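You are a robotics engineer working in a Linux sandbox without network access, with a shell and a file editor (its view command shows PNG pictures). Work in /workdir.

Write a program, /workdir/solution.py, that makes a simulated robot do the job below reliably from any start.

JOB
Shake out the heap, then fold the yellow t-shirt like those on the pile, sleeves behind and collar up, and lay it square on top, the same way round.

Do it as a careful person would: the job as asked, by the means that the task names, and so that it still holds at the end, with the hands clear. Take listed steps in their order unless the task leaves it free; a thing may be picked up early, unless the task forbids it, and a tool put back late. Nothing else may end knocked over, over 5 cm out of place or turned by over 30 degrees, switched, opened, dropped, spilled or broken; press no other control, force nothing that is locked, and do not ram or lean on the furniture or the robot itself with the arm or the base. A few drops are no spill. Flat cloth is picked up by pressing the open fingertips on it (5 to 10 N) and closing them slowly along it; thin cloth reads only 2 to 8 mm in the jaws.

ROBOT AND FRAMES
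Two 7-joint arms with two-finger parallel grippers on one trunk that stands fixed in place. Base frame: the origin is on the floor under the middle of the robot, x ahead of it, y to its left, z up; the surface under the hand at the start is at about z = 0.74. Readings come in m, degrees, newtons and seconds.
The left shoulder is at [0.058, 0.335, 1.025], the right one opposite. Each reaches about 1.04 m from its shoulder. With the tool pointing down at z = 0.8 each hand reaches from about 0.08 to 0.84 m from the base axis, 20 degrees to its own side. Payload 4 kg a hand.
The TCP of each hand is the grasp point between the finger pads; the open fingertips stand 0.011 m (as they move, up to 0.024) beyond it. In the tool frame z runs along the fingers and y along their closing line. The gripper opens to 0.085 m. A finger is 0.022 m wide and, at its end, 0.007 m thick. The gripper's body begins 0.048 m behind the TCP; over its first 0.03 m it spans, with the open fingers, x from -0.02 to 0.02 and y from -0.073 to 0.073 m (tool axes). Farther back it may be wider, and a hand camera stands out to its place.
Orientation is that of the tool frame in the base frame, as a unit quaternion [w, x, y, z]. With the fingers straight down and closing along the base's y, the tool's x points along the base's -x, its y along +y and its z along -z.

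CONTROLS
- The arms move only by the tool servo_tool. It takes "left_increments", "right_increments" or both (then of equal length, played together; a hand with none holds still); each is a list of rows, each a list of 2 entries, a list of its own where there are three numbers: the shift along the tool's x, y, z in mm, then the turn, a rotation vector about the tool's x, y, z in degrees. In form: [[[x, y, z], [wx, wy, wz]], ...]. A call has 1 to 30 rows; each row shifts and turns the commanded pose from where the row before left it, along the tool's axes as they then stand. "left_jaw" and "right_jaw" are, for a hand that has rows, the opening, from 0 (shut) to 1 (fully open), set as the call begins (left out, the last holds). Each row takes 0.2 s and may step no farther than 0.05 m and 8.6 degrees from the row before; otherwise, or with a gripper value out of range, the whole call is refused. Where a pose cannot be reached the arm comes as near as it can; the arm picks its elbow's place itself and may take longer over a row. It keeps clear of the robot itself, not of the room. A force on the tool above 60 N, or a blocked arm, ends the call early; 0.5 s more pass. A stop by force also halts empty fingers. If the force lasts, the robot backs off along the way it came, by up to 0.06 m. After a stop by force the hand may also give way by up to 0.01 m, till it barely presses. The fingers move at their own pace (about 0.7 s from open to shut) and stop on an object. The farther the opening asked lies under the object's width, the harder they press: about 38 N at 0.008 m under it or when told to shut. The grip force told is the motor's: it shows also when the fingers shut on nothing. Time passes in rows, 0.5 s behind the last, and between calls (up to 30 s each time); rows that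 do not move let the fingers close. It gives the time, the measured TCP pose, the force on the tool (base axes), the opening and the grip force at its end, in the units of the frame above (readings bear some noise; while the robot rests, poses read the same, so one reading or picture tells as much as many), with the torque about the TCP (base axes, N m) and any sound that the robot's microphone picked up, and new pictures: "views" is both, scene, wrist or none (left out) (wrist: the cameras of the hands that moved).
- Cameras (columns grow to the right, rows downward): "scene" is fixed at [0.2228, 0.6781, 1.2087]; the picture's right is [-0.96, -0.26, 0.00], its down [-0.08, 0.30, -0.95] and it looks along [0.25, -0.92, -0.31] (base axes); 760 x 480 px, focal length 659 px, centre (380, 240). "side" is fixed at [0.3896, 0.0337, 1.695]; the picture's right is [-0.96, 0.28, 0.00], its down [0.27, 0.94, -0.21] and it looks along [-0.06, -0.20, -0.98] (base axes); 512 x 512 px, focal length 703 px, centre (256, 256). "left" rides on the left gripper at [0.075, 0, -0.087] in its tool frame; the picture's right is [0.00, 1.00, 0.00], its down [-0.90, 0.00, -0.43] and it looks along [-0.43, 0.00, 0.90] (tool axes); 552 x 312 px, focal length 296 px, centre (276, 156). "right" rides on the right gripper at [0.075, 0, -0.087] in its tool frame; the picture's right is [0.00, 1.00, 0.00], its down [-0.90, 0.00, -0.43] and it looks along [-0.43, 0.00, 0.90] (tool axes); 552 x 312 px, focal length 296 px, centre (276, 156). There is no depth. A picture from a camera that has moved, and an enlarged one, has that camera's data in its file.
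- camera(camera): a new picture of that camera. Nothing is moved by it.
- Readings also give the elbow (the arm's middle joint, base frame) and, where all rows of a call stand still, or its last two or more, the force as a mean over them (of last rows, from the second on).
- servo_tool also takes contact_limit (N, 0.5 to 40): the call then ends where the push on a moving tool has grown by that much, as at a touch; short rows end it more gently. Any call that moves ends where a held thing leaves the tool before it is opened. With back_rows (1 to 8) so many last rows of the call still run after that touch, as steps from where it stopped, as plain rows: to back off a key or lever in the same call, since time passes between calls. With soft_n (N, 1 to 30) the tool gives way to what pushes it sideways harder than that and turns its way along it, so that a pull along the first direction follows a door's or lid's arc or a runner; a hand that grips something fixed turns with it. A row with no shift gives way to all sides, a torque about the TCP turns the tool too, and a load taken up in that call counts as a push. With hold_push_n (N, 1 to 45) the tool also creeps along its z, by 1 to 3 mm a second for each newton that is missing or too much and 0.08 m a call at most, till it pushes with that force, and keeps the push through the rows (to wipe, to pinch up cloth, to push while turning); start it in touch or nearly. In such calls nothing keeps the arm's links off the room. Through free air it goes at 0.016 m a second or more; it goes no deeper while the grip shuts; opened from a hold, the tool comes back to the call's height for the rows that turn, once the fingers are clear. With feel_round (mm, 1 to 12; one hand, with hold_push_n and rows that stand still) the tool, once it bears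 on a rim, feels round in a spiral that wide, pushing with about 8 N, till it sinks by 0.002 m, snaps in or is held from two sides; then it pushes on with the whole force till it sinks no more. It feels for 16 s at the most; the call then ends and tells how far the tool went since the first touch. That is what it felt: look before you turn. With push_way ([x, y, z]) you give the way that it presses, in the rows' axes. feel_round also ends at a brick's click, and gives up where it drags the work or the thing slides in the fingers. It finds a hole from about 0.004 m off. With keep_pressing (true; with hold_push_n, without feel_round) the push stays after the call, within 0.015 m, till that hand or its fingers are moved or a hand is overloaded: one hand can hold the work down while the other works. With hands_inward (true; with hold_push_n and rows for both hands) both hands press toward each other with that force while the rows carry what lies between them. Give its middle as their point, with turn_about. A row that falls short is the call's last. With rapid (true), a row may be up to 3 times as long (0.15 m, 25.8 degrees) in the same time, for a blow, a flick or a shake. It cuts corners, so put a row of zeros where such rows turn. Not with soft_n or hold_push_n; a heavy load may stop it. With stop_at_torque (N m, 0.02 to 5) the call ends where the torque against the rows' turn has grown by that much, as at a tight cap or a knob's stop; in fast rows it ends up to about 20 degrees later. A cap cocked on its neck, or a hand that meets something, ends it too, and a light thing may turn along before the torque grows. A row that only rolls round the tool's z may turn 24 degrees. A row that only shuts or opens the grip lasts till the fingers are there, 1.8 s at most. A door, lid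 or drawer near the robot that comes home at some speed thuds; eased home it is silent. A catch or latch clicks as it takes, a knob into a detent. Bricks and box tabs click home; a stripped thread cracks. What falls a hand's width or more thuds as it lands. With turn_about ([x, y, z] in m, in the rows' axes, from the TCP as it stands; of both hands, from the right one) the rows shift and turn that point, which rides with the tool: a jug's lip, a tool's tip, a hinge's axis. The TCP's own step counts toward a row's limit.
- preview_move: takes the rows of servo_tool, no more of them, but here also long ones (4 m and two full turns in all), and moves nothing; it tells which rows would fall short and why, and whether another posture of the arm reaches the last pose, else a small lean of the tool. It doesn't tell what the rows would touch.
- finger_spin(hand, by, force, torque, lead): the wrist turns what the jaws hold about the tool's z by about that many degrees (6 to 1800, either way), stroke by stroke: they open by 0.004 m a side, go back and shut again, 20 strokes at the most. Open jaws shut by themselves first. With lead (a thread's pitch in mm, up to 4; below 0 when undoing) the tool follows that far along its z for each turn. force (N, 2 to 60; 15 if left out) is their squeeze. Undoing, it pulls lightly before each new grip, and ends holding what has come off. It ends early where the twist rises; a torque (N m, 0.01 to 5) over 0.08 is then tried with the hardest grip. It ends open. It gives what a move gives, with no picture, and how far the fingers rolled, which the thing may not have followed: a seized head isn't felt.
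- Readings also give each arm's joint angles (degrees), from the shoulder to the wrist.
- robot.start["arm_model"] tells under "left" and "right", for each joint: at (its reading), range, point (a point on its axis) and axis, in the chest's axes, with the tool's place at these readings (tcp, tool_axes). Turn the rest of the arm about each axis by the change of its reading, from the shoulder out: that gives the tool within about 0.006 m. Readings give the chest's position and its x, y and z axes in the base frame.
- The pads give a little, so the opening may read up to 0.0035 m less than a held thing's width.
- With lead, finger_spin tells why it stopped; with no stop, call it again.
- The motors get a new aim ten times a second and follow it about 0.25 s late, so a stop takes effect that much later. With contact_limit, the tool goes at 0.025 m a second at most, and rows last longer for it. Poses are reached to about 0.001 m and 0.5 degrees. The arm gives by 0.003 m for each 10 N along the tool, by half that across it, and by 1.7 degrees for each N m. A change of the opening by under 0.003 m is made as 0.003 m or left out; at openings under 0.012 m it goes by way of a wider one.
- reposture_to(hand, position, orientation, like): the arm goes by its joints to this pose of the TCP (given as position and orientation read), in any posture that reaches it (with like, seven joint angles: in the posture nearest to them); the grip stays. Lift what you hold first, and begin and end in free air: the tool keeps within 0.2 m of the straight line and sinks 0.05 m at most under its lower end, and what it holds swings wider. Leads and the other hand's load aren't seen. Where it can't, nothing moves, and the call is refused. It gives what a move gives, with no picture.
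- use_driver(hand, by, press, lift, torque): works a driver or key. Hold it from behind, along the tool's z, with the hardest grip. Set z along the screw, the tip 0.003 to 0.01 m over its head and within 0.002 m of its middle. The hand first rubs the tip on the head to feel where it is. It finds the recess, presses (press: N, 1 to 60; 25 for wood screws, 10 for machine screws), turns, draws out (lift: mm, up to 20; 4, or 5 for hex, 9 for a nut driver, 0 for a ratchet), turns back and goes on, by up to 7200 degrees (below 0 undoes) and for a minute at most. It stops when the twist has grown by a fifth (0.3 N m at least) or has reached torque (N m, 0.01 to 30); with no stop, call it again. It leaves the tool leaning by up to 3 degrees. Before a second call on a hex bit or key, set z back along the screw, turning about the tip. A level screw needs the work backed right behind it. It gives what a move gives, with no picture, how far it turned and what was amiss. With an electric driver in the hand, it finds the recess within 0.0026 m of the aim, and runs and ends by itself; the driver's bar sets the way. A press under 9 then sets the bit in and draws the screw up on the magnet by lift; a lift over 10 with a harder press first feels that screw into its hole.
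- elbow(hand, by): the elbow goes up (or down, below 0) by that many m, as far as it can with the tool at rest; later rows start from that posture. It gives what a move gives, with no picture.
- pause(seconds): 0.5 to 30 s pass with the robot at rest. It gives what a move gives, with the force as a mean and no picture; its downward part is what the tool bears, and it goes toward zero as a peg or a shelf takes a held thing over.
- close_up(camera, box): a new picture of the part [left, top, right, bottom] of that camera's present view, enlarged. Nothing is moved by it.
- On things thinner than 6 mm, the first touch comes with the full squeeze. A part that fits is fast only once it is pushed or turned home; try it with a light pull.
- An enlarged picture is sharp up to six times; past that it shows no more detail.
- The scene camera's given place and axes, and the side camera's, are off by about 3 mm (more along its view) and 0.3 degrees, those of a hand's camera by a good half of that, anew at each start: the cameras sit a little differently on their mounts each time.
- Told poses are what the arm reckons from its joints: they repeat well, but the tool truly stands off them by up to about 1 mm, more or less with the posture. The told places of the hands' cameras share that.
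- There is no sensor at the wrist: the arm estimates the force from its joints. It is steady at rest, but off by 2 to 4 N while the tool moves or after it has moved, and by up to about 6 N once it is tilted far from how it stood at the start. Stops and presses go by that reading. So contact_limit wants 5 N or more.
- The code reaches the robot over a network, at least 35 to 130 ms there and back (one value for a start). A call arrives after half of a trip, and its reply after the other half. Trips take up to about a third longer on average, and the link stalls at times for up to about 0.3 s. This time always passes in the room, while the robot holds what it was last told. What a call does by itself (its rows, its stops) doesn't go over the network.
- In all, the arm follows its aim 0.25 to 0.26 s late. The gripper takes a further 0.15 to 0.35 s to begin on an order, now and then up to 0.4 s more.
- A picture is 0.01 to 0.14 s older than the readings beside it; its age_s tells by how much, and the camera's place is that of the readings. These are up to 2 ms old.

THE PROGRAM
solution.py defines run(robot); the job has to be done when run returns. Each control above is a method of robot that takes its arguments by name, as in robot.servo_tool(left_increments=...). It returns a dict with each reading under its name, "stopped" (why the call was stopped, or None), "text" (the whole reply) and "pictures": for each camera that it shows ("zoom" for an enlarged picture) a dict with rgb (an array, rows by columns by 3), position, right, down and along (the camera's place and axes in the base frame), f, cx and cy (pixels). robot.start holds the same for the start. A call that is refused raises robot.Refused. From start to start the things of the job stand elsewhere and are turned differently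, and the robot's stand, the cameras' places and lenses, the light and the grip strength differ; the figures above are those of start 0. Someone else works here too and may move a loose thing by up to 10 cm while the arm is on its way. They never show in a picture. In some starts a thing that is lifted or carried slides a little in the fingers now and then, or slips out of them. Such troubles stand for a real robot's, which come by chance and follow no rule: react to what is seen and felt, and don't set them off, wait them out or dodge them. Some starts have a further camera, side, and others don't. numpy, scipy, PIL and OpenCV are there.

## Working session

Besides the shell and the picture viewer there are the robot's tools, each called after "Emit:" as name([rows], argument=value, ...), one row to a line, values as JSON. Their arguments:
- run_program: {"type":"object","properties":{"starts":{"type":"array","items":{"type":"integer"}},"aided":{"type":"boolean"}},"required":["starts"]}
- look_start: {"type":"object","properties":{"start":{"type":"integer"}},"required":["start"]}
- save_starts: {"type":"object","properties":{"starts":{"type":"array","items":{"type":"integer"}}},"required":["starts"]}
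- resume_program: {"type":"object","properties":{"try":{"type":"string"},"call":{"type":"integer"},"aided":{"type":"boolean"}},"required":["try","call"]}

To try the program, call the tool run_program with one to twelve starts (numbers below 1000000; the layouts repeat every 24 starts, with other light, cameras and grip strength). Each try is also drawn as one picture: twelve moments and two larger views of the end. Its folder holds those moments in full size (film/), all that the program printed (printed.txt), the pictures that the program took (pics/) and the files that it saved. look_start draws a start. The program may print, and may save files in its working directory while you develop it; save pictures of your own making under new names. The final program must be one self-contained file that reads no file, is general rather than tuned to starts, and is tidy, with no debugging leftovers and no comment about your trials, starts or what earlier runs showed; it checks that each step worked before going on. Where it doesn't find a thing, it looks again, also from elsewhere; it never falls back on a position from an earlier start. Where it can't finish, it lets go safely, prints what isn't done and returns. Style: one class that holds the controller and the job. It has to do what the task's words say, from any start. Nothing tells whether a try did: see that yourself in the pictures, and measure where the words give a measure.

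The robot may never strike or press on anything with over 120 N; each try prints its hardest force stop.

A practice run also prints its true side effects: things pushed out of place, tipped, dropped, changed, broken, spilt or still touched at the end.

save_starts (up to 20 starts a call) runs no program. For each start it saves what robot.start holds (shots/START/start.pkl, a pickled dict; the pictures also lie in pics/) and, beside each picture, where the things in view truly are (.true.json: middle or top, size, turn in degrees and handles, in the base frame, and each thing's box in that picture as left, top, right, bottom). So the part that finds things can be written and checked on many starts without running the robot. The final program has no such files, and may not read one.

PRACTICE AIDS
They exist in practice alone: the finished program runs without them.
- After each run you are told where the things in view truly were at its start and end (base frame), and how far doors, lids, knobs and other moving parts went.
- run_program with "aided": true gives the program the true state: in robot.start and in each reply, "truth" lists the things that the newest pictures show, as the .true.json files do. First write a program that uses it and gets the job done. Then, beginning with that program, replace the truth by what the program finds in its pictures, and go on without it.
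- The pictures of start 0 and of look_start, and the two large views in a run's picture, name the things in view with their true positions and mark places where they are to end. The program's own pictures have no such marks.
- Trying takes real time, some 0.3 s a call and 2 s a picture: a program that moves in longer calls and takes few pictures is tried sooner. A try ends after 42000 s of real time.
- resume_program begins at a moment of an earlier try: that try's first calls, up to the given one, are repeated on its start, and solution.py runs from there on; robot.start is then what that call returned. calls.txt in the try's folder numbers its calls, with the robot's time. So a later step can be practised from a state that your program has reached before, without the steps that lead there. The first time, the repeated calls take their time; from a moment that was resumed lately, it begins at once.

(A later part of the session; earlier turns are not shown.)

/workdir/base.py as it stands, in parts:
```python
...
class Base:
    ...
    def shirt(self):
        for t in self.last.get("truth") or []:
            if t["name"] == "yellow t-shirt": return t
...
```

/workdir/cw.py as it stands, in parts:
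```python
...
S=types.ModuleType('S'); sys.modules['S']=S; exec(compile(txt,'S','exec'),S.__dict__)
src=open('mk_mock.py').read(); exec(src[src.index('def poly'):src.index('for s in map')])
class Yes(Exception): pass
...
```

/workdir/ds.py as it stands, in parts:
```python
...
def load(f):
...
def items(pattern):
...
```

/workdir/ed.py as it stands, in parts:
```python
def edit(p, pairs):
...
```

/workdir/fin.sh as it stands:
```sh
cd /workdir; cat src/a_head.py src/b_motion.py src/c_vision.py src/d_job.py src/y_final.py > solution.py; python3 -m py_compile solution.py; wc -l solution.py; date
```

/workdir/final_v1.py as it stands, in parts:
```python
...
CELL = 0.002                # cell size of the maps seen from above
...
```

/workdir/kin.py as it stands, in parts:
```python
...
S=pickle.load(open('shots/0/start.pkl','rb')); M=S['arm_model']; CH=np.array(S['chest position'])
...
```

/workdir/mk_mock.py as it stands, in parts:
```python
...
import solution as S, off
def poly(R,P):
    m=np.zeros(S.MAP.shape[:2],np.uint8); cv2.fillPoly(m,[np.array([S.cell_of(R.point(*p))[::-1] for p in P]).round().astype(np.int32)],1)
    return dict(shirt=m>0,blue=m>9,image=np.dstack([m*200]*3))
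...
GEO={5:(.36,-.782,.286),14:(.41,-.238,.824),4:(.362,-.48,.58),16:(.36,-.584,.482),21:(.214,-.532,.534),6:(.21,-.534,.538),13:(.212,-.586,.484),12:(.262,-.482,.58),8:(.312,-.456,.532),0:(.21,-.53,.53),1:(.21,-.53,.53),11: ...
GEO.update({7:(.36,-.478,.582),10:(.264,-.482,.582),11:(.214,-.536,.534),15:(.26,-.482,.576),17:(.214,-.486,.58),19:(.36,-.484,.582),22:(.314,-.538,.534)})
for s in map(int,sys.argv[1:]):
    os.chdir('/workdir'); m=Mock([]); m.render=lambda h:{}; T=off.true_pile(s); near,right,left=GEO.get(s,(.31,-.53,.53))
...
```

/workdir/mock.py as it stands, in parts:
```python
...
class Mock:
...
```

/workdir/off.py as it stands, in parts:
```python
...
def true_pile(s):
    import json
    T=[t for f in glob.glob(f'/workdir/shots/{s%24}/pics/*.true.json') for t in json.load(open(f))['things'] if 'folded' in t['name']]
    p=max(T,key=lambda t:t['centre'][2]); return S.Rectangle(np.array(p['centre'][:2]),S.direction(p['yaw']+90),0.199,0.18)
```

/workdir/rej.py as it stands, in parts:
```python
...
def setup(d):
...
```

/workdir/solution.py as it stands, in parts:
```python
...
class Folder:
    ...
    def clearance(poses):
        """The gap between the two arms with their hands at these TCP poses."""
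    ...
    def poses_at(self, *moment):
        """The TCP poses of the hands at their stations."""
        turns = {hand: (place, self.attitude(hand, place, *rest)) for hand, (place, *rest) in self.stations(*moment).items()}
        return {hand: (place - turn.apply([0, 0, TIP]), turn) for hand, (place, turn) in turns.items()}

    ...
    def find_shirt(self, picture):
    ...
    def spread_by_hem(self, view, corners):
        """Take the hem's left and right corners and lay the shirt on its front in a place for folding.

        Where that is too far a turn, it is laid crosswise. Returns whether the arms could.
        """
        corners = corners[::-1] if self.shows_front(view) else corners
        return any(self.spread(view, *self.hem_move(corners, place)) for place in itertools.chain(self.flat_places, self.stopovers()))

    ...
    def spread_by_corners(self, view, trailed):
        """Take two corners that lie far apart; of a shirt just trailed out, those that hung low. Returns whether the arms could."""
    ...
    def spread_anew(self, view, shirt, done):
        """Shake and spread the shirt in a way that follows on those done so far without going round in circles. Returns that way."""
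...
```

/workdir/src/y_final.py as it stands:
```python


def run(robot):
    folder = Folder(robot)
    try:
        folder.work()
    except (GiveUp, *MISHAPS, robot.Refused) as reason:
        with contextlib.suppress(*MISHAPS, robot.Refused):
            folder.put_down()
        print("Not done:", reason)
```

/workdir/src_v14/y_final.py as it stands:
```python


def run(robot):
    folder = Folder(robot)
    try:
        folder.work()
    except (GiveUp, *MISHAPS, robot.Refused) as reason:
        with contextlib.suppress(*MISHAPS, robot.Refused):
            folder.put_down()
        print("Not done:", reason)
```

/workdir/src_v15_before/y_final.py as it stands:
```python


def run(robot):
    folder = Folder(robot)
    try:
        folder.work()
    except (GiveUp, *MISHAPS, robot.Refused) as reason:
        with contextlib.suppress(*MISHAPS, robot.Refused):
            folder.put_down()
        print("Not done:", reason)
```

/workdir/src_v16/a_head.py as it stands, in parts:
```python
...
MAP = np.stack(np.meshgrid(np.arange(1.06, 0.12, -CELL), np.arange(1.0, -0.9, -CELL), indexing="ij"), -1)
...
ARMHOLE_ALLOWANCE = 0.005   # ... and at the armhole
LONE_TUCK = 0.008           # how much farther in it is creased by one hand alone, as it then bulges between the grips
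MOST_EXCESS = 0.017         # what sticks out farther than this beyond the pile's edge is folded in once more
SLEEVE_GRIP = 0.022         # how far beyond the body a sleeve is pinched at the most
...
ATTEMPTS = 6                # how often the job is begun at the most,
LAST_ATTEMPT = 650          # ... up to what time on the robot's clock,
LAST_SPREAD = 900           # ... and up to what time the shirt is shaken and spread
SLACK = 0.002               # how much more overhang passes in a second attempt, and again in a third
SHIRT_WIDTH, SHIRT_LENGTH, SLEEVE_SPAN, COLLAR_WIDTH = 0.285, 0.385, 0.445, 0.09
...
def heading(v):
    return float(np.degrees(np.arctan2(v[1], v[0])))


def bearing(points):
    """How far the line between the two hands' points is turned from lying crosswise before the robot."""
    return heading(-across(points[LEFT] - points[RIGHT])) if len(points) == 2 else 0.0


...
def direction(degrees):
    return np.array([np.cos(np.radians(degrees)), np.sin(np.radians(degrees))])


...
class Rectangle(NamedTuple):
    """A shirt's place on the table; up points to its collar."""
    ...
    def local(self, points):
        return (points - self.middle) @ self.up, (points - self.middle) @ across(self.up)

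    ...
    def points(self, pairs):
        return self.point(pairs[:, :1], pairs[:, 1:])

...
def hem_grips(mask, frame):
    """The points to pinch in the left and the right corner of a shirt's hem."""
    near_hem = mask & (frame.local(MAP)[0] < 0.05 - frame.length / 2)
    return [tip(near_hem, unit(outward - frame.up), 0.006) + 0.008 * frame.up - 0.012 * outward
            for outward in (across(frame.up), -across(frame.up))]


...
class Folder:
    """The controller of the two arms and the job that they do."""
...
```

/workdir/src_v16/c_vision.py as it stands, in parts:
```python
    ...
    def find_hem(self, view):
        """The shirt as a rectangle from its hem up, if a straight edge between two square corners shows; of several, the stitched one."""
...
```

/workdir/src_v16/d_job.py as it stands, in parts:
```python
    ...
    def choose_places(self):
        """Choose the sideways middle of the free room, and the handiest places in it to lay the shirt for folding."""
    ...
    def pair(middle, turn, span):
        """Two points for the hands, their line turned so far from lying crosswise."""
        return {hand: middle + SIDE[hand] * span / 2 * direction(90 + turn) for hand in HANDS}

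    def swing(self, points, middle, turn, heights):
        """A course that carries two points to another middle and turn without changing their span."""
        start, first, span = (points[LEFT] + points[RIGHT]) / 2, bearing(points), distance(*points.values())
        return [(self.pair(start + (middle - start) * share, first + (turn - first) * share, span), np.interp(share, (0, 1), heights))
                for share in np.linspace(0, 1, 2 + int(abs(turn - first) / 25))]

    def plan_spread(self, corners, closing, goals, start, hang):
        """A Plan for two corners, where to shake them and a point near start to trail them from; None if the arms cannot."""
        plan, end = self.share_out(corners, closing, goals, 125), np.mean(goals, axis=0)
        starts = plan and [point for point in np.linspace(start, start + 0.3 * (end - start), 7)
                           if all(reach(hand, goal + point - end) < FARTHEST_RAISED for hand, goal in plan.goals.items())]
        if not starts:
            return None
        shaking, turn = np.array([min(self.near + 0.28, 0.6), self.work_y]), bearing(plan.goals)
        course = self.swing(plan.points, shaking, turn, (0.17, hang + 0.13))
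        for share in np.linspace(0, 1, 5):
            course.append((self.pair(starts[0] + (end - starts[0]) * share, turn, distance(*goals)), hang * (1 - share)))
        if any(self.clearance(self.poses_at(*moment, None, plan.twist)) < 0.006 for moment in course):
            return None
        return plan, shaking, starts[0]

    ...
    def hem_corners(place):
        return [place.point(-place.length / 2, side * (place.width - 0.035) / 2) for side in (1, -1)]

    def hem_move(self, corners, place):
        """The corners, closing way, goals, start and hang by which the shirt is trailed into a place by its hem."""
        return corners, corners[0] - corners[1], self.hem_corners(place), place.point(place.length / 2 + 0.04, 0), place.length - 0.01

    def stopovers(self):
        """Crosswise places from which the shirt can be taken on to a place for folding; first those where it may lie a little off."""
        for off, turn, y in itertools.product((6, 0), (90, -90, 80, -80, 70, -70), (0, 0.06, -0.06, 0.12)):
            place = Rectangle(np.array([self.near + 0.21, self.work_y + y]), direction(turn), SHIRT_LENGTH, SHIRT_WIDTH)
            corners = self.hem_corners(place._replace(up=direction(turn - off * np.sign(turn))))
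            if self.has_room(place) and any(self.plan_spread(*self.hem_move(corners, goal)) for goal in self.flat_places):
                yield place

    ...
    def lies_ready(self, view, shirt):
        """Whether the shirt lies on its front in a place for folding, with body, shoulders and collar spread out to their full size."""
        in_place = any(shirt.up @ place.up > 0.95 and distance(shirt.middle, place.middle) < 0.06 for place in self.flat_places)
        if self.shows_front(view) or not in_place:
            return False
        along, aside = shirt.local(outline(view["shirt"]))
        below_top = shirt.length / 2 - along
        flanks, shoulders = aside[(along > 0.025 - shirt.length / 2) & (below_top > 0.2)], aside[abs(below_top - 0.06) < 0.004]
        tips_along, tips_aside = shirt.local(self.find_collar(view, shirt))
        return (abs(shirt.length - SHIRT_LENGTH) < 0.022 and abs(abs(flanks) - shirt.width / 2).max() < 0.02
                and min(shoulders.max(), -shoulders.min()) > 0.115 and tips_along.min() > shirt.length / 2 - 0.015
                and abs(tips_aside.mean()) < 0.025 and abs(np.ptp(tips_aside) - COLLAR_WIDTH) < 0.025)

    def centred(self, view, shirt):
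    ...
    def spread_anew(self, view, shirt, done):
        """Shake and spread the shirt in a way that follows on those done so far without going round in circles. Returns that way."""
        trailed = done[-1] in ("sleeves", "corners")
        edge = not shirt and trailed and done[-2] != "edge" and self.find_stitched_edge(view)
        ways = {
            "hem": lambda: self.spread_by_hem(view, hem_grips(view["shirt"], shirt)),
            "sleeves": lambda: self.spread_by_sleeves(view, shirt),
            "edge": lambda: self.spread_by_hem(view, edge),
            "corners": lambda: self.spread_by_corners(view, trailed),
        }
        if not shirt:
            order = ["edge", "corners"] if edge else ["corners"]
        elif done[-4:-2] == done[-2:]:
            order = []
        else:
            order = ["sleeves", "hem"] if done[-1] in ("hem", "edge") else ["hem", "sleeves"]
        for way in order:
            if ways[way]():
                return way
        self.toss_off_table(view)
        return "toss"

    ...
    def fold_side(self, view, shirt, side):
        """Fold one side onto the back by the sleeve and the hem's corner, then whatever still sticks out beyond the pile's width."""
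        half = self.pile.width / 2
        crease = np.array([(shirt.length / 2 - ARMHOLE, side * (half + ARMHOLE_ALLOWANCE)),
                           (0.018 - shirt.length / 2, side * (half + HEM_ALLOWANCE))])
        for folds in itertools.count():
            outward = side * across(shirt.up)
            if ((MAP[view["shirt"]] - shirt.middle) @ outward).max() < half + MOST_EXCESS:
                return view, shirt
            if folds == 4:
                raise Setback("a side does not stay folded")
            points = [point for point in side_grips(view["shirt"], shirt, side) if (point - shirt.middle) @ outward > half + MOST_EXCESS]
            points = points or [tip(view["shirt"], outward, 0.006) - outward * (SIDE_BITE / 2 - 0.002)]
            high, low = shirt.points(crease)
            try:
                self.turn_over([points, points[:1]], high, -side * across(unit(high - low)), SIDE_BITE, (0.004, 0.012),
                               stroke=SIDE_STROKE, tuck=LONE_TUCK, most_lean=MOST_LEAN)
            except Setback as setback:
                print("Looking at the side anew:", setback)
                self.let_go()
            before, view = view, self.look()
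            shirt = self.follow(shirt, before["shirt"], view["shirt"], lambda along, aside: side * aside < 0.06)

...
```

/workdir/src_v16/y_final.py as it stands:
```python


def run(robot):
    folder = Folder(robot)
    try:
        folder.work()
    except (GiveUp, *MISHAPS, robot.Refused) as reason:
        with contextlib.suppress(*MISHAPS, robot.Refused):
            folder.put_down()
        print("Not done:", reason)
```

View /workdir/l14.png

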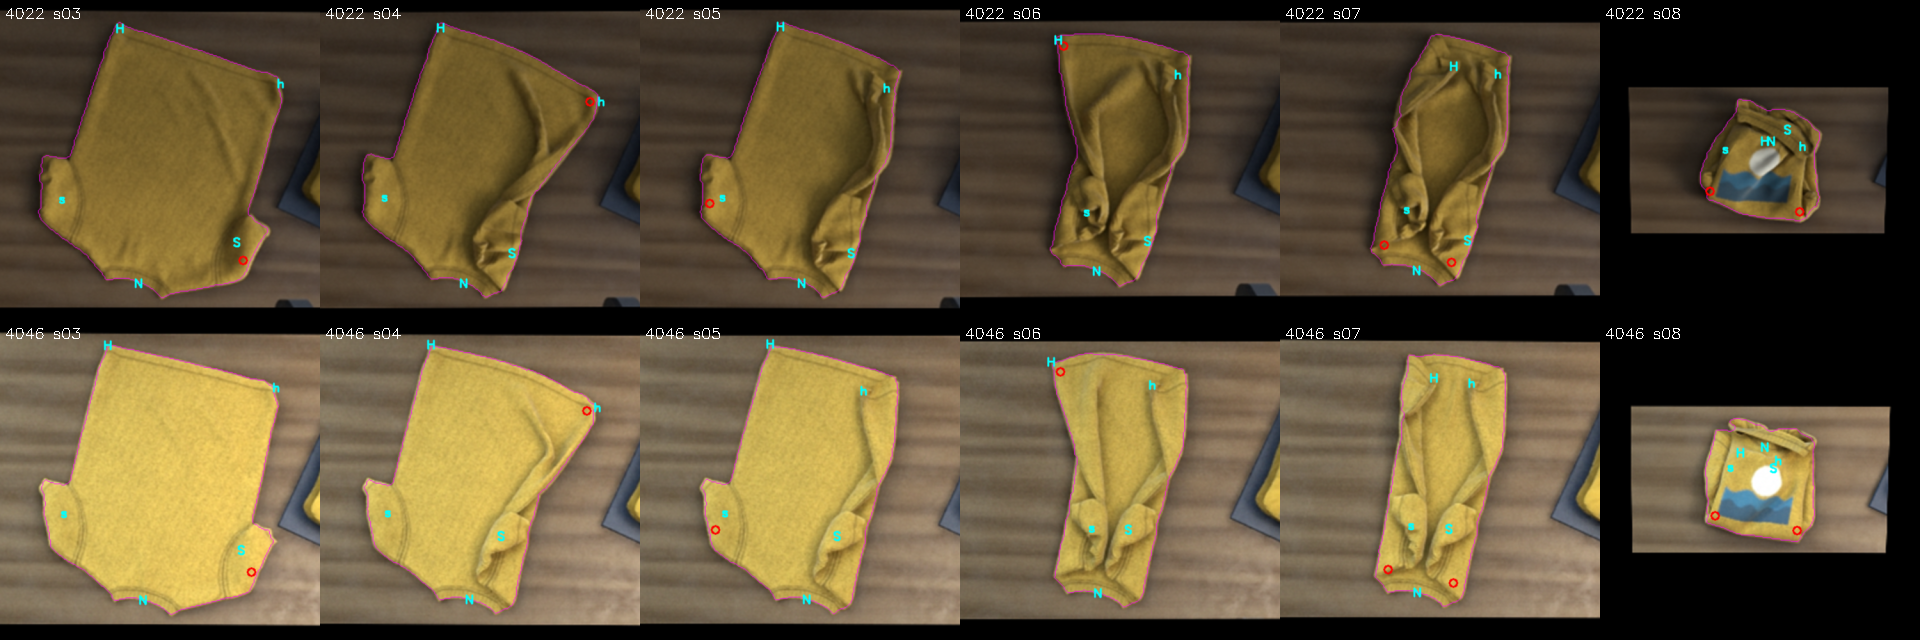

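```bash
cd /workdir; cat > e35.py <<'EOF'
from ed import edit
edit('src/a_head.py', [
('''LONE_TUCK = 0.008           # how much farther in it is creased by one hand alone, as it then bulges between the grips
''','''LONE_HEM_TUCK = 0.008       # how much farther in one hand alone creases it at the hem, as it bulges between the grips
LONE_SLEEVE_TUCK = -0.005   # ... and at the sleeve, which draws the body along
''')])
edit('src/d_job.py', [
('''            high, low = shirt.points(crease)
''','''            high, low = shirt.points(crease)
            tuck = LONE_SLEEVE_TUCK if shirt.local(points[0])[0] > 0.05 else LONE_HEM_TUCK
'''),
('tuck=LONE_TUCK','tuck=tuck'),
('''        elif done[-4:-2] == done[-2:]:
''','''        elif done[-4:-2] == done[-2:] and "hem" in done[-2:]:
'''),
('''        return (abs(shirt.length - SHIRT_LENGTH) < 0.022 and abs(abs(flanks) - shirt.width / 2).max() < 0.02
                and min(shoulders.max(), -shoulders.min()) > 0.115 and tips_along.min() > shirt.length / 2 - 0.015
                and abs(tips_aside.mean()) < 0.025 and abs(np.ptp(tips_aside) - COLLAR_WIDTH) < 0.025)
''','''        full_size = abs(shirt.length - SHIRT_LENGTH) < 0.022 and abs(shirt.width - SHIRT_WIDTH) < 0.025
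        spread_out = abs(abs(flanks) - shirt.width / 2).max() < 0.02 and min(shoulders.max(), -shoulders.min()) > 0.115
        collar_open = tips_along.min() > shirt.length / 2 - 0.015 and abs(np.ptp(tips_aside) - COLLAR_WIDTH) < 0.025
        return full_size and spread_out and collar_open and abs(tips_aside.mean()) < 0.025
''')])
EOF
python3 e35.py; sh fin.sh
cat > clr.py <<'EOF'
import sys,os,numpy as np,cv2
sys.path.insert(0,'/workdir'); os.chdir('/workdir')
from mock import *
import solution as S, off
src=open('mk_mock.py').read(); exec(src[src.index('def poly'):src.index('for s in map')])
for s in map(int,sys.argv[1:]):
    m=Mock([]); m.render=lambda h:{}; m.check=False; T=off.true_pile(s); near,right,left=GEO.get(s,(.31,-.53,.53))
    d=S.Folder(m); d.near,d.far,d.right_end,d.left_end,d.pile,d.pile_top=near,near+.572,right,left,T._replace(length=.186,width=.174),.789
    d.on_table=np.ones(S.MAP.shape[:2],bool); d.choose_places()
    def gaps(c,p):
        a=d.hem_move(c,p); r=d.plan_spread(*a)
        if not r: return None
        plan,sh,st=r; goals=a[2]; end=np.mean(goals,axis=0); t=S.bearing(plan.goals)
        c1=d.swing(plan.points,sh,t,(.17,.505)); c2=[(d.pair(st+(end-st)*k,t,.25),.375*(1-k)) for k in np.linspace(0,1,5)]
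        return tuple(round(1e3*min(d.clearance(d.poses_at(*x,None,plan.twist)) for x in c)) for c in (c1,c2))
    q=S.Rectangle(np.array([d.near+.17,d.work_y]),S.direction(177),.385,.285); c=d.hem_corners(q)
    out=[('std',gaps(c,d.flat_places[0]))]; seen=set()
    for p in d.stopovers():
        g=gaps(c[::-1],p); key=(round(S.heading(p.up)),round(p.middle[1]-d.work_y,2))
        if g and key not in seen: seen.add(key); out.append((key,g,next(filter(None,(gaps(d.hem_corners(p),f) for f in d.flat_places)),None)))
    print(s,*out[:5],flush=True)
EOF
python3 clr.py 1 5 7 14 4 9 16 19 22 23 12 | sed 's/np.float64//g'
cat > hm2.py <<'EOF'
import glob,numpy as np,cv2,sys,re,types
import solution as S, mock
f=S.Folder(mock.Mock([]))
for d in sorted(glob.glob('runs/025*')):
    for n in sorted(glob.glob(d+'/s[0-9][0-9].npz')):
        z=np.load(n); v=dict(shirt=z['shirt'],light=z['light'].astype(np.float32)); h=f.find_hem(v)
        if h: print(d[-4:],n[-7:-4],round(S.heading(h.up)),round(h.length,3),round(h.width,3))
EOF
python3 hm2.py > /tmp/h0.txt; wc -l /tmp/h0.txt; grep -n "SHIRT_WIDTH" src/c_vision.py
```

```text
1329 solution.py
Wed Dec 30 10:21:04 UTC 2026
1 ('std', (118, 118)) ((90, (0.0)), (79, 51), (43, 118)) ((90, (0.06)), (79, 55), (34, 118)) ((90, (0.12)), (79, 59), (26, 118)) ((80, (0.0)), (90, 80), (24, 118))
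5 ('std', (120, 117)) ((80, (-0.06)), (83, 11), (31, 118)) ((-80, (0.06)), (83, 11), (31, 121)) ((80, (0.0)), (83, 19), (18, 118)) ((-80, (0.0)), (83, 19), (18, 121))
7 ('std', (131, 118)) ((-70, (0.0)), (91, 13), (22, 127))
14 ('std', (156, 122))
4 ('std', (124, 118)) ((-70, (0.06)), (99, 18), (19, 127))
9 ('std', (118, 115)) ((90, (0.0)), (61, 10), (39, 115)) ((90, (0.06)), (61, 15), (28, 115)) ((-80, (0.0)), (76, 27), (33, 115)) ((-80, (0.06)), (76, 14), (48, 115))
16 ('std', (122, 118)) ((-80, (0.0)), (74, 11), (31, 120)) ((-70, (0.06)), (97, 30), (15, 122)) ((-70, (0.12)), (97, 14), (21, 126))
19 ('std', (129, 118)) ((-70, (0.0)), (94, 19), (19, 127))
22 ('std', (118, 115)) ((90, (0.0)), (62, 11), (33, 115)) ((-80, (0.0)), (73, 21), (37, 115)) ((-80, (0.06)), (73, 7), (48, 115)) ((-70, (0.12)), (99, 19), (32, 115))
23 ('std', (118, 116)) ((90, (0.0)), (65, 29), (47, 116)) ((90, (0.06)), (65, 33), (32, 116)) ((90, (0.12)), (65, 37), (21, 116)) ((-90, (0.0)), (20, 10), (64, 116))
12 ('std', (118, 116)) ((90, (0.0)), (71, 32), (33, 116)) ((90, (0.06)), (71, 37), (21, 116)) ((-80, (0.0)), (28, 24), (53, 118)) ((-80, (0.06)), (28, 12), (62, 118))
36 /tmp/h0.txt
190:            if not all(len(band) and abs(np.ptp(band) - SHIRT_WIDTH) < 0.025 for band in bands):
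195:            if max(np.ptp(lefts), np.ptp(rights)) > 0.015 or edge.sum() * CELL < 0.55 * SHIRT_WIDTH or depth[edge].max() > 0.03:
```

```bash
cd /workdir; grep -o "stopped in row 17.*" runs/025_start4015/calls.txt | head -2 | cut -c1-300; cat > e36.py <<'EOF'
from ed import edit
edit('src/d_job.py', [
('''(0.17, hang + 0.13))
        for share''','''(0.17, hang + 0.13))[1:]
        for share'''),
('plan.twist)) < 0.006 for','plan.twist)) < 0.02 for')])
edit('src/c_vision.py', [
('abs(np.ptp(band) - SHIRT_WIDTH) < 0.025 for','-0.055 < np.ptp(band) - SHIRT_WIDTH < 0.025 for'),
('''max(np.ptp(lefts), np.ptp(rights)) > 0.015 or edge.sum() * CELL < 0.55 * SHIRT_WIDTH or''','''max(np.ptp(lefts), np.ptp(rights)) > 0.015 or edge.sum() * CELL < 0.55 * (left - right) or''')])
EOF
python3 e36.py; sh fin.sh; python3 hm2.py > /tmp/h1.txt; diff /tmp/h0.txt /tmp/h1.txt
cat > hm3.py <<'EOF'
from cuff import *
import final_v1 as O
g=O.Folder(mock.Mock([]))
for n,st,v in D:
    a,b=g.find_hem(v),f.find_hem(v)
    if bool(a)!=bool(b) or a and a.up@b.up<.99: print(n,a and round(heading(a.up)),b and (round(heading(b.up)),round(b.length,3),round(b.width,3)))
EOF
python3 hm3.py
```

```text
1329 solution.py
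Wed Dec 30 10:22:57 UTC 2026
21a22
> 4019 s05 -180 0.262 0.258
24a26
> 4021 s10 5 0.371 0.247
3014 132 None (123, np.float64(0.351), np.float64(0.251))
222 096 None (-87, np.float64(0.333), np.float64(0.252))
```

```bash
cd /workdir; python3 - <<'EOF'
from ed import edit
edit('src/a_head.py', [('LAST_ATTEMPT = 650 ','LAST_ATTEMPT = 560 '),('LAST_SPREAD = 900 ','LAST_SPREAD = 660 ')])
EOF
sh mk.sh; (V="{}" sh mk_run.sh 14 4 5 7 19 > /tmp/m1.txt 2>&1 &)
cp solution.py /tmp/dev_solution.py
cat > fp.py <<'EOF'
import glob,numpy as np,solution as S,final_v1 as O,mock
from ortho import load
from rej import setup
class Got(Exception): pass
def pinch(plan,*a): raise Got({h[0]:p.round(3).tolist() for h,p in plan.points.items()},round(S.bearing(plan.goals)))
for d in sorted(glob.glob('runs/023*')+glob.glob('runs/025*')):
    f=setup(d); f.choose_places(); f.pinch=pinch
    g=O.Folder(mock.Mock([])); g.__dict__.update({k:v for k,v in f.__dict__.items() if k!='picture_over'})
    zs=sorted(glob.glob(d+'/pics/*zoom.png')); out=[]
    for k,z in enumerate(zs[:2]):
        v=f.find_shirt(load(z)); sh=f.find_hem(v); so=g.find_hem(v)
        try: f.spread_anew(v,sh,['nothing','corners'][:k+1]); a=None
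        except Got as e: a=e.args
        try: g.spread_by_hem(v,O.hem_grips(v['shirt'],so)) if so else g.spread_by_corners(v,so,bool(k)); b=None
        except Got as e: b=e.args
        out.append('same' if a==b else f'DIFF {a} {b}')
    print(d[-4:],out,flush=True)
EOF
timeout 500 python3 fp.py; cat /tmp/m1.txt
```

```text
3000 ['same', 'same']
3002 ['same', 'same']
3004 ['same', 'same']
3006 ['same', 'same']
3008 ['same', 'same']
3010 ['same', 'same']
3012 ['same', 'same']
3014 ['same', "DIFF ({'l': [0.687, 0.538], 'r': [0.688, 0.312]}, 0) ({'l': [0.687, 0.538], 'r': [0.461, 0.334]}, 0)"]
3016 ['same', 'same']
3018 ['same', 'same']
3020 ['same', 'same']
3022 ['same', 'same']
4009 ['same', 'same']
4011 ['same', 'same']
4012 ['same', "DIFF ({'l': [0.665, 0.231], 'r': [0.599, 0.062]}, 0) ({'l': [0.665, 0.231], 'r': [0.527, 0.094]}, 0)"]
4013 ['same', 'same']
4015 ['same', 'same']
4017 ['same', "DIFF ({'l': [0.501, 0.199], 'r': [0.518, -0.062]}, 0) ({'l': [0.501, 0.199], 'r': [0.326, -0.176]}, 0)"]
4019 ['same', 'same']
4021 ['same', 'same']
4022 ['same', 'same']
4023 ['same', 'same']
4025 ['same', 'same']
4046 ['same', 'same']
14 ok 153 160 4 gap 0.005 (2, 'right') wall -0.041 2 0:0/-60:45 30:45/0:6 0:0 0:0 0:0 0:0 0:18/0:0 0:0/0:21 BY None draw 0.12 4 
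4 ok 129 -145 4 gap 0.012 (1, 'right') wall -0.032 3 0:0/0:0 0:3/0:0 0:0/0:21 0:0/0:0 0:0/0:0 0:0/0:0 BY None draw 0.12 0 
5 ok 129 145 12 gap 0.015 (1, 'right') wall -0.036 4 0:12/0:0 0:0/0:0 0:0/0:0 0:0/10:24 0:0/0:0 0:0/0:0 BY None draw 0.12 0 
7 ok 129 -145 4 gap 0.018 (1, 'right') wall -0.029 3 0:0/0:0 0:9/0:0 0:0/0:18 0:3/0:0 0:0/0:0 0:0/0:0 BY None draw 0.12 0 
19 ok 129 -145 4 gap 0.032 (1, 'right') wall -0.03 3 0:0/-10:9 0:6/0:0 0:0/0:18 0:0/0:0 0:0/0:0 0:0/0:0 BY None draw 0.12 0 
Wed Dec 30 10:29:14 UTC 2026
```

```bash
cd /workdir; sh fin.sh; cp -r src src_v17; cp solution.py final_v2.py; awk 'length>140{print FILENAME": "FNR": "length}' solution.py; python3 -m pyflakes solution.py 2>&1 | head; grep -nE "open\(|imwrite|truth|Dev|savez|pickle|time\." solution.py; python3 - <<'EOF'
import re
s=open('solution.py').read()
for n in re.findall(r'def (\w+)',s)+re.findall(r'^([A-Z_]+) =',s,re.M):
    if len(re.findall(r'\b'+n+r'\b',s))<2: print('unused',n)
EOF
sed -n 24,58p solution.py; sed -n '/def plan_spread/,/def spread_by_sleeves/p' solution.py; sed -n '/def lies_ready/,/def centred/p' solution.py
```

```text
1329 solution.py
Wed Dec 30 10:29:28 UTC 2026
python3.13: No module named pyflakes
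unused __init__
TIP = 0.024                 # shut fingertips beyond the TCP
OPEN = 0.085
CELL = 0.002                # cell size of the maps seen from above
MAP = np.stack(np.meshgrid(np.arange(1.06, 0.12, -CELL), np.arange(1.0, -0.9, -CELL), indexing="ij"), -1)

FARTHEST = 0.965            # how far from its shoulder a hand still works on the table
FARTHEST_RAISED = 0.995     # ... and on the pile or in the air
EMPTY = 0.0005              # shut fingers that read less than this hold nothing
THIN = 0.0013               # ... less than this, no more than an edge
ALL_LAYERS = 0.0055         # ... and less than this at the crease, not the folded sides
PUSH = 7.0                  # force of the fingertips on the cloth in a pinch
SPREAD_BITE = 0.03          # opening of the fingers for a pinch: to shake the shirt out,
SIDE_BITE = 0.026           # ... to fold a side,
HALF_BITE = 0.03            # ... to fold it in half
CREASE_BITE = 0.038         # ... and to carry it by its crease
CORNER_INSET = 0.017        # how far inside a corner of the cloth it is pinched
CREASE_INSET = 0.018        # how far from its ends the crease is pinched
MOST_LEAN = 28              # a hand that leans farther shoves a side along instead of turning it over
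HEM_ALLOWANCE = -0.004      # how far beyond the pile's edge a side is creased at the hem
ARMHOLE_ALLOWANCE = 0.005   # ... and at the armhole
LONE_HEM_TUCK = 0.008       # how much farther in one hand alone creases it at the hem, as it bulges between the grips
LONE_SLEEVE_TUCK = -0.005   # ... and at the sleeve, which draws the body along
MOST_EXCESS = 0.017         # what sticks out farther than this beyond the pile's edge is folded in once more
SLEEVE_GRIP = 0.022         # how far beyond the body a sleeve is pinched at the most
SIDE_STROKE = 0.012         # how far the opened fingers stroke a folded side flat
SHOULDER_INSET = 0.006      # how far inside the edge of a shoulder the outer finger stands
MOST_DRAW = 0.12            # how far the shirt may be drawn along by its shoulders before it is folded in half
UPPER_SHARE = 0.53          # the share of the shirt's length that shows on top when it is folded
DRAG = 0.025                # how far the folded shirt is drawn along as it is laid on the pile
ATTEMPTS = 6                # how often the job is begun at the most,
LAST_ATTEMPT = 560          # ... up to what time on the robot's clock,
LAST_SPREAD = 660           # ... and up to what time the shirt is shaken and spread
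SLACK = 0.002               # how much more overhang passes in a second attempt, and again in a third

SHIRT_WIDTH, SHIRT_LENGTH, SLEEVE_SPAN, COLLAR_WIDTH = 0.285, 0.385, 0.445, 0.09
    def plan_spread(self, corners, closing, goals, start, hang):
        """A Plan for two corners, where to shake them and a point near start to trail them from; None if the arms cannot."""
        plan, end = self.share_out(corners, closing, goals, 125), np.mean(goals, axis=0)
        starts = plan and [point for point in np.linspace(start, start + 0.3 * (end - start), 7)
                           if all(reach(hand, goal + point - end) < FARTHEST_RAISED for hand, goal in plan.goals.items())]
        if not starts:
            return None
        shaking, turn = np.array([min(self.near + 0.28, 0.6), self.work_y]), bearing(plan.goals)
        course = self.swing(plan.points, shaking, turn, (0.17, hang + 0.13))[1:]
        for share in np.linspace(0, 1, 5):
            course.append((self.pair(starts[0] + (end - starts[0]) * share, turn, distance(*goals)), hang * (1 - share)))
        if any(self.clearance(self.poses_at(*moment, None, plan.twist)) < 0.02 for moment in course):
            return None
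        return plan, shaking, starts[0]

    def spread(self, view, corners, closing, goals, start, hang):
        """Lift the shirt by two corners, draw it taut, shake it and trail it out from start until the corners lie at their goals.

        Returns whether the arms could.
        """
        planned = self.plan_spread(corners, closing, goals, start, hang)
        if not planned:
            return False
        plan, shaking, start = planned
        points = self.pinch(plan, SPREAD_BITE, MAP[view["shirt"]].mean(0))
        end, turn, high = np.mean(goals, axis=0), bearing(plan.goals), hang + 0.13
        way = unit(end - start)
        self.lead(self.swing(points, shaking, turn, (0.17, high)), 0.07)
        span = self.stretch(max(distance(*goals), distance(*corners)))
        self.lead([(self.pair(shaking, turn, span), high)])
        self.shake()
        self.lead([(self.pair(start, turn, span), hang + 0.03), (self.pair(end - 0.09 * way, turn, span), 0.07)], 0.06)
        self.lead([(self.pair(end - 0.03 * way, turn, span), 0.025), (self.pair(end, turn, span), 0.01)], 0.03)
        self.let_go()
        return True

    @staticmethod
    def shows_front(view):
        return area(view["blue"]) > 0.0025

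    def has_room(self, place):
        """Whether the shirt fits on the table beside the pile in a place."""
        rim = place._replace(width=place.width + 0.06).corners()
        rim = np.concatenate(np.linspace(rim, np.roll(rim, 1, axis=0), 8))
        return self.pile.outside(rim).min() > 0.04 and self.right_end < rim[:, 1].min() and rim[:, 1].max() < self.left_end

    @staticmethod
    def hem_corners(place):
        return [place.point(-place.length / 2, side * (place.width - 0.035) / 2) for side in (1, -1)]

    def hem_move(self, corners, place):
        """The corners, closing way, goals, start and hang by which the shirt is trailed into a place by its hem."""
        return corners, corners[0] - corners[1], self.hem_corners(place), place.point(place.length / 2 + 0.04, 0), place.length - 0.01

    def stopovers(self):
        """Crosswise places from which the shirt can be taken on to a place for folding; first those where it may lie a little off."""
        for off, turn, y in itertools.product((6, 0), (90, -90, 80, -80, 70, -70), (0, 0.06, -0.06, 0.12)):
            place = Rectangle(np.array([self.near + 0.21, self.work_y + y]), direction(turn), SHIRT_LENGTH, SHIRT_WIDTH)
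            corners = self.hem_corners(place._replace(up=direction(turn - off * np.sign(turn))))
            if self.has_room(place) and any(self.plan_spread(*self.hem_move(corners, goal)) for goal in self.flat_places):
                yield place

    def spread_by_hem(self, view, corners):
        """Take the hem's left and right corners and lay the shirt on its front in a place for folding.

        Where that is too far a turn, it is laid crosswise. Returns whether the arms could.
        """
        corners = corners[::-1] if self.shows_front(view) else corners
        return any(self.spread(view, *self.hem_move(corners, place)) for place in itertools.chain(self.flat_places, self.stopovers()))

    def spread_wide(self, view, left, right):
        """Take two points wide apart, to the left and the right, and trail the shirt toward the robot. Returns whether the arms could."""
        goals = list(self.pair(np.array([self.near + 0.065, self.work_y]), 0, SLEEVE_SPAN + 0.02).values())
        return self.spread(view, (left, right), across(left - right), goals, np.array([min(self.far - 0.08, 0.86), self.work_y]), 0.3)

    def spread_by_sleeves(self, view, shirt):
    def lies_ready(self, view, shirt):
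        """Whether the shirt lies on its front in a place for folding, with body, shoulders and collar spread out to their full size."""
        in_place = any(shirt.up @ place.up > 0.95 and distance(shirt.middle, place.middle) < 0.06 for place in self.flat_places)
        if self.shows_front(view) or not in_place:
            return False
        along, aside = shirt.local(outline(view["shirt"]))
        below_top = shirt.length / 2 - along
        flanks, shoulders = aside[(along > 0.025 - shirt.length / 2) & (below_top > 0.2)], aside[abs(below_top - 0.06) < 0.004]
        tips_along, tips_aside = shirt.local(self.find_collar(view, shirt))
        full_size = abs(shirt.length - SHIRT_LENGTH) < 0.022 and abs(shirt.width - SHIRT_WIDTH) < 0.025
        spread_out = abs(abs(flanks) - shirt.width / 2).max() < 0.02 and min(shoulders.max(), -shoulders.min()) > 0.115
        collar_open = tips_along.min() > shirt.length / 2 - 0.015 and abs(np.ptp(tips_aside) - COLLAR_WIDTH) < 0.025
        return full_size and spread_out and collar_open and abs(tips_aside.mean()) < 0.025

    def centred(self, view, shirt):
```

Emit:
run_program(starts=[3001,3005,3007,3009,3011,3013,3017,3019,3021,3023,3028,3038])

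```text
start 3001: the program ran to its end; ended at 230 s after 89 calls; force stops 0; side effects: none; picture: runs/026_start3001/film.png
truly, at the start (base frame, m): yellow t-shirt middle [0.535, -0.056, 0.774], its own corners (two of the hem, then the upper outer ends) [[0.431, -0.067, 0.742], [0.524, -0.087, 0.741], [0.605, -0.124, 0.743], [0.509, 0.044, 0.741]], the middle of its top edge [0.637, -0.024, 0.751], 23% lying open; folded yellow t-shirt middle [0.409, -0.268, 0.778], turned -68.0 degrees; folded yellow t-shirt middle [0.41, -0.261, 0.758], turned -70.0 degrees; pile board middle [0.411, -0.265, 0.744], turned -69.0 degrees
truly, at the end (base frame, m): yellow t-shirt middle [0.396, -0.272, 0.802], its own corners (two of the hem, then the upper outer ends) [[0.451, -0.208, 0.806], [0.467, -0.256, 0.798], [0.452, -0.278, 0.798], [0.411, -0.222, 0.802]], the middle of its top edge [0.478, -0.235, 0.79], 27% lying open; folded yellow t-shirt middle [0.409, -0.269, 0.778], turned -68.0 degrees; folded yellow t-shirt middle [0.41, -0.261, 0.758], turned -70.0 degrees; pile board middle [0.411, -0.265, 0.744], turned -69.0 degrees

start 3005: the program ran to its end; ended at 233 s after 94 calls; force stops 0; side effects: none; picture: runs/026_start3005/film.png
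truly, at the start (base frame, m): yellow t-shirt middle [0.652, -0.287, 0.774], its own corners (two of the hem, then the upper outer ends) [[0.552, -0.317, 0.742], [0.647, -0.319, 0.741], [0.733, -0.34, 0.743], [0.607, -0.194, 0.741]], the middle of its top edge [0.745, -0.235, 0.751], 22% lying open; folded yellow t-shirt middle [0.624, -0.517, 0.778], turned -77.0 degrees; folded yellow t-shirt middle [0.626, -0.51, 0.758], turned -79.0 degrees; pile board middle [0.627, -0.515, 0.744], turned -78.0 degrees
truly, at the end (base frame, m): yellow t-shirt middle [0.616, -0.52, 0.801], its own corners (two of the hem, then the upper outer ends) [[0.693, -0.507, 0.799], [0.689, -0.545, 0.804], [0.679, -0.562, 0.806], [0.642, -0.495, 0.804]], the middle of its top edge [0.7, -0.481, 0.797], 28% lying open; folded yellow t-shirt middle [0.624, -0.517, 0.778], turned -77.0 degrees; folded yellow t-shirt middle [0.626, -0.51, 0.758], turned -79.0 degrees; pile board middle [0.627, -0.515, 0.744], turned -78.0 degrees

start 3007: the program ran to its end; ended at 221 s after 86 calls; force stops 0; side effects: none; picture: runs/026_start3007/film.png
truly, at the start (base frame, m): yellow t-shirt middle [0.578, 0.077, 0.774], its own corners (two of the hem, then the upper outer ends) [[0.476, 0.099, 0.742], [0.558, 0.051, 0.741], [0.623, -0.009, 0.743], [0.585, 0.181, 0.741]], the middle of its top edge [0.685, 0.077, 0.751], 23% lying open; folded yellow t-shirt middle [0.592, -0.201, 0.778], turned -105.0 degrees; folded yellow t-shirt middle [0.594, -0.2, 0.758], turned -106.0 degrees; pile board middle [0.596, -0.2, 0.744], turned -105.0 degrees
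truly, at the end (base frame, m): yellow t-shirt middle [0.582, -0.202, 0.803], its own corners (two of the hem, then the upper outer ends) [[0.643, -0.195, 0.797], [0.621, -0.232, 0.806], [0.606, -0.258, 0.799], [0.659, -0.171, 0.795]], the middle of its top edge [0.672, -0.239, 0.79], 28% lying open; folded yellow t-shirt middle [0.592, -0.201, 0.778], turned -105.0 degrees; folded yellow t-shirt middle [0.594, -0.2, 0.758], turned -106.0 degrees; pile board middle [0.596, -0.2, 0.744], turned -105.0 degrees

start 3009: the program ran to its end; ended at 609 s after 246 calls; force stops 0; side effects: none; picture: runs/026_start3009/film.png
truly, at the start (base frame, m): yellow t-shirt middle [0.501, -0.099, 0.774], its own corners (two of the hem, then the upper outer ends) [[0.398, -0.115, 0.742], [0.491, -0.131, 0.741], [0.573, -0.164, 0.743], [0.47, 0.0, 0.741]], the middle of its top edge [0.601, -0.062, 0.751], 23% lying open; folded yellow t-shirt middle [0.648, -0.341, 0.778], turned -70.0 degrees; folded yellow t-shirt middle [0.649, -0.334, 0.758], turned -71.0 degrees; pile board middle [0.651, -0.338, 0.744], turned -71.0 degrees
truly, at the end (base frame, m): yellow t-shirt middle [0.639, -0.345, 0.802], its own corners (two of the hem, then the upper outer ends) [[0.675, -0.305, 0.798], [0.692, -0.334, 0.797], [0.711, -0.372, 0.797], [0.697, -0.317, 0.791]], the middle of its top edge [0.736, -0.314, 0.79], 28% lying open; folded yellow t-shirt middle [0.648, -0.341, 0.778], turned -70.0 degrees; folded yellow t-shirt middle [0.649, -0.334, 0.758], turned -71.0 degrees; pile board middle [0.651, -0.338, 0.744], turned -71.0 degrees
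Attempt 1 did not come off: the shirt does not lie neatly on the pile

start 3011: the program ran to its end; ended at 227 s after 88 calls; force stops 0; side effects: none; picture: runs/026_start3011/film.png
truly, at the start (base frame, m): yellow t-shirt middle [0.443, 0.011, 0.774], its own corners (two of the hem, then the upper outer ends) [[0.339, 0.005, 0.742], [0.431, -0.02, 0.741], [0.51, -0.06, 0.743], [0.422, 0.112, 0.741]], the middle of its top edge [0.546, 0.038, 0.751], 23% lying open; folded yellow t-shirt middle [0.588, -0.276, 0.778], turned -123.0 degrees; folded yellow t-shirt middle [0.586, -0.272, 0.758], turned -124.0 degrees; pile board middle [0.592, -0.276, 0.744], turned -124.0 degrees
truly, at the end (base frame, m): yellow t-shirt middle [0.577, -0.273, 0.803], its own corners (two of the hem, then the upper outer ends) [[0.642, -0.303, 0.798], [0.618, -0.32, 0.802], [0.595, -0.323, 0.806], [0.619, -0.269, 0.807]], the middle of its top edge [0.648, -0.327, 0.79], 26% lying open; folded yellow t-shirt middle [0.588, -0.276, 0.778], turned -123.0 degrees; folded yellow t-shirt middle [0.586, -0.272, 0.758], turned -124.0 degrees; pile board middle [0.592, -0.276, 0.744], turned -124.0 degrees

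start 3013: the program ran to its end; ended at 241 s after 87 calls; force stops 0; side effects: none; picture: runs/026_start3013/film.png
truly, at the start (base frame, m): yellow t-shirt middle [0.531, -0.044, 0.774], its own corners (two of the hem, then the upper outer ends) [[0.43, -0.069, 0.742], [0.524, -0.076, 0.741], [0.609, -0.102, 0.743], [0.491, 0.052, 0.741]], the middle of its top edge [0.627, 0.002, 0.751], 23% lying open; folded yellow t-shirt middle [0.558, -0.279, 0.778], turned -79.0 degrees; folded yellow t-shirt middle [0.56, -0.272, 0.758], turned -81.0 degrees; pile board middle [0.561, -0.276, 0.744], turned -80.0 degrees
truly, at the end (base frame, m): yellow t-shirt middle [0.541, -0.274, 0.803], its own corners (two of the hem, then the upper outer ends) [[0.586, -0.245, 0.809], [0.597, -0.277, 0.8], [0.606, -0.302, 0.799], [0.559, -0.26, 0.804]], the middle of its top edge [0.627, -0.245, 0.79], 27% lying open; folded yellow t-shirt middle [0.558, -0.279, 0.778], turned -79.0 degrees; folded yellow t-shirt middle [0.56, -0.272, 0.758], turned -81.0 degrees; pile board middle [0.561, -0.276, 0.744], turned -80.0 degrees

start 3017: the program ran to its end; ended at 634 s after 257 calls; force stops 0; side effects: none; picture: runs/026_start3017/film.png
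truly, at the start (base frame, m): yellow t-shirt middle [0.541, 0.043, 0.774], its own corners (two of the hem, then the upper outer ends) [[0.446, 0.001, 0.742], [0.54, 0.011, 0.741], [0.628, 0.001, 0.743], [0.485, 0.131, 0.741]], the middle of its top edge [0.627, 0.106, 0.751], 23% lying open; folded yellow t-shirt middle [0.492, -0.182, 0.778], turned -99.0 degrees; folded yellow t-shirt middle [0.494, -0.18, 0.758], turned -101.0 degrees; pile board middle [0.496, -0.181, 0.744], turned -100.0 degrees
truly, at the end (base frame, m): yellow t-shirt middle [0.485, -0.189, 0.802], its own corners (two of the hem, then the upper outer ends) [[0.537, -0.171, 0.799], [0.539, -0.231, 0.796], [0.51, -0.252, 0.801], [0.554, -0.159, 0.79]], the middle of its top edge [0.582, -0.216, 0.79], 29% lying open; folded yellow t-shirt middle [0.491, -0.182, 0.778], turned -99.0 degrees; folded yellow t-shirt middle [0.494, -0.18, 0.758], turned -101.0 degrees; pile board middle [0.495, -0.181, 0.744], turned -100.0 degrees
Attempt 1 did not come off: the shirt does not lie neatly on the pile
Looking at the side anew: a move was cut short

start 3019: the program ran to its end; ended at 244 s after 91 calls; force stops 0; side effects: none; picture: runs/026_start3019/film.png
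truly, at the start (base frame, m): yellow t-shirt middle [0.64, 0.095, 0.774], its own corners (two of the hem, then the upper outer ends) [[0.537, 0.106, 0.742], [0.623, 0.067, 0.741], [0.694, 0.014, 0.743], [0.636, 0.198, 0.741]], the middle of its top edge [0.747, 0.105, 0.751], 22% lying open; folded yellow t-shirt middle [0.636, -0.222, 0.778], turned -103.0 degrees; folded yellow t-shirt middle [0.638, -0.22, 0.758], turned -105.0 degrees; pile board middle [0.64, -0.221, 0.744], turned -104.0 degrees
truly, at the end (base frame, m): yellow t-shirt middle [0.634, -0.224, 0.802], its own corners (two of the hem, then the upper outer ends) [[0.697, -0.222, 0.797], [0.684, -0.249, 0.796], [0.668, -0.263, 0.797], [0.694, -0.21, 0.8]], the middle of its top edge [0.726, -0.253, 0.791], 28% lying open; folded yellow t-shirt middle [0.636, -0.222, 0.778], turned -103.0 degrees; folded yellow t-shirt middle [0.638, -0.22, 0.758], turned -105.0 degrees; pile board middle [0.64, -0.221, 0.744], turned -104.0 degrees

start 3021: the program ran to its end; ended at 787 s after 337 calls; force stops 0; side effects: none; picture: runs/026_start3021/film.png
truly, at the start (base frame, m): yellow t-shirt middle [0.552, 0.013, 0.774], its own corners (two of the hem, then the upper outer ends) [[0.463, -0.041, 0.742], [0.556, -0.02, 0.741], [0.644, -0.019, 0.743], [0.486, 0.093, 0.741]], the middle of its top edge [0.631, 0.085, 0.751], 22% lying open; folded yellow t-shirt middle [0.512, -0.292, 0.778], turned -59.0 degrees; folded yellow t-shirt middle [0.512, -0.29, 0.758], turned -61.0 degrees; pile board middle [0.514, -0.289, 0.744], turned -60.0 degrees
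truly, at the end (base frame, m): yellow t-shirt middle [0.504, -0.293, 0.803], its own corners (two of the hem, then the upper outer ends) [[0.55, -0.253, 0.798], [0.582, -0.272, 0.805], [0.58, -0.314, 0.805], [0.511, -0.235, 0.807]], the middle of its top edge [0.581, -0.247, 0.791], 27% lying open; folded yellow t-shirt middle [0.512, -0.292, 0.778], turned -59.0 degrees; folded yellow t-shirt middle [0.512, -0.29, 0.758], turned -61.0 degrees; pile board middle [0.514, -0.289, 0.744], turned -60.0 degrees
Attempt 1 did not come off: the shirt does not lie neatly on the pile
Shaking out anew: the cloth is not in the fingers

start 3023: the program ran to its end; ended at 222 s after 89 calls; force stops 0; side effects: none; picture: runs/026_start3023/film.png
truly, at the start (base frame, m): yellow t-shirt middle [0.59, -0.011, 0.774], its own corners (two of the hem, then the upper outer ends) [[0.505, -0.071, 0.742], [0.596, -0.043, 0.741], [0.684, -0.036, 0.743], [0.519, 0.064, 0.741]], the middle of its top edge [0.663, 0.067, 0.751], 23% lying open; folded yellow t-shirt middle [0.573, -0.309, 0.778], turned -89.0 degrees; folded yellow t-shirt middle [0.577, -0.306, 0.758], turned -90.0 degrees; pile board middle [0.577, -0.307, 0.744], turned -90.0 degrees
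truly, at the end (base frame, m): yellow t-shirt middle [0.566, -0.307, 0.802], its own corners (two of the hem, then the upper outer ends) [[0.602, -0.272, 0.805], [0.619, -0.302, 0.798], [0.636, -0.328, 0.794], [0.617, -0.288, 0.797]], the middle of its top edge [0.667, -0.313, 0.79], 29% lying open; folded yellow t-shirt middle [0.573, -0.309, 0.778], turned -89.0 degrees; folded yellow t-shirt middle [0.577, -0.306, 0.758], turned -90.0 degrees; pile board middle [0.577, -0.307, 0.744], turned -90.0 degrees

start 3028: the program ran to its end; ended at 207 s after 85 calls; force stops 0; side effects: none; picture: runs/026_start3028/film.png
truly, at the start (base frame, m): yellow t-shirt middle [0.555, 0.062, 0.774], its own corners (two of the hem, then the upper outer ends) [[0.453, 0.084, 0.742], [0.535, 0.036, 0.741], [0.601, -0.024, 0.743], [0.561, 0.166, 0.741]], the middle of its top edge [0.662, 0.062, 0.751], 23% lying open; folded yellow t-shirt middle [0.566, -0.266, 0.778], turned -95.0 degrees; folded yellow t-shirt middle [0.569, -0.263, 0.758], turned -96.0 degrees; pile board middle [0.57, -0.264, 0.744], turned -95.0 degrees
truly, at the end (base frame, m): yellow t-shirt middle [0.558, -0.267, 0.803], its own corners (two of the hem, then the upper outer ends) [[0.629, -0.264, 0.803], [0.612, -0.278, 0.798], [0.612, -0.307, 0.799], [0.578, -0.235, 0.808]], the middle of its top edge [0.653, -0.278, 0.79], 27% lying open; folded yellow t-shirt middle [0.566, -0.266, 0.778], turned -95.0 degrees; folded yellow t-shirt middle [0.569, -0.263, 0.758], turned -96.0 degrees; pile board middle [0.57, -0.264, 0.744], turned -95.0 degrees

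start 3038: the program ran to its end; ended at 232 s after 105 calls; force stops 0; side effects: none; picture: runs/026_start3038/film.png
truly, at the start (base frame, m): yellow t-shirt middle [0.655, 0.341, 0.774], its own corners (two of the hem, then the upper outer ends) [[0.554, 0.315, 0.742], [0.648, 0.309, 0.741], [0.733, 0.284, 0.743], [0.614, 0.436, 0.741]], the middle of its top edge [0.751, 0.388, 0.751], 23% lying open; folded yellow t-shirt middle [0.659, 0.026, 0.778], turned -114.0 degrees; folded yellow t-shirt middle [0.659, 0.027, 0.758], turned -116.0 degrees
truly, at the end (base frame, m): yellow t-shirt middle [0.645, 0.031, 0.803], its own corners (two of the hem, then the upper outer ends) [[0.703, 0.033, 0.796], [0.66, -0.037, 0.8], [0.656, -0.072, 0.802], [0.678, 0.063, 0.81]], the middle of its top edge [0.738, -0.007, 0.79], 30% lying open; folded yellow t-shirt middle [0.659, 0.026, 0.778], turned -114.0 degrees; folded yellow t-shirt middle [0.659, 0.027, 0.758], turned -116.0 degrees; pile board middle [0.663, 0.027, 0.744], turned -115.0 degrees
```

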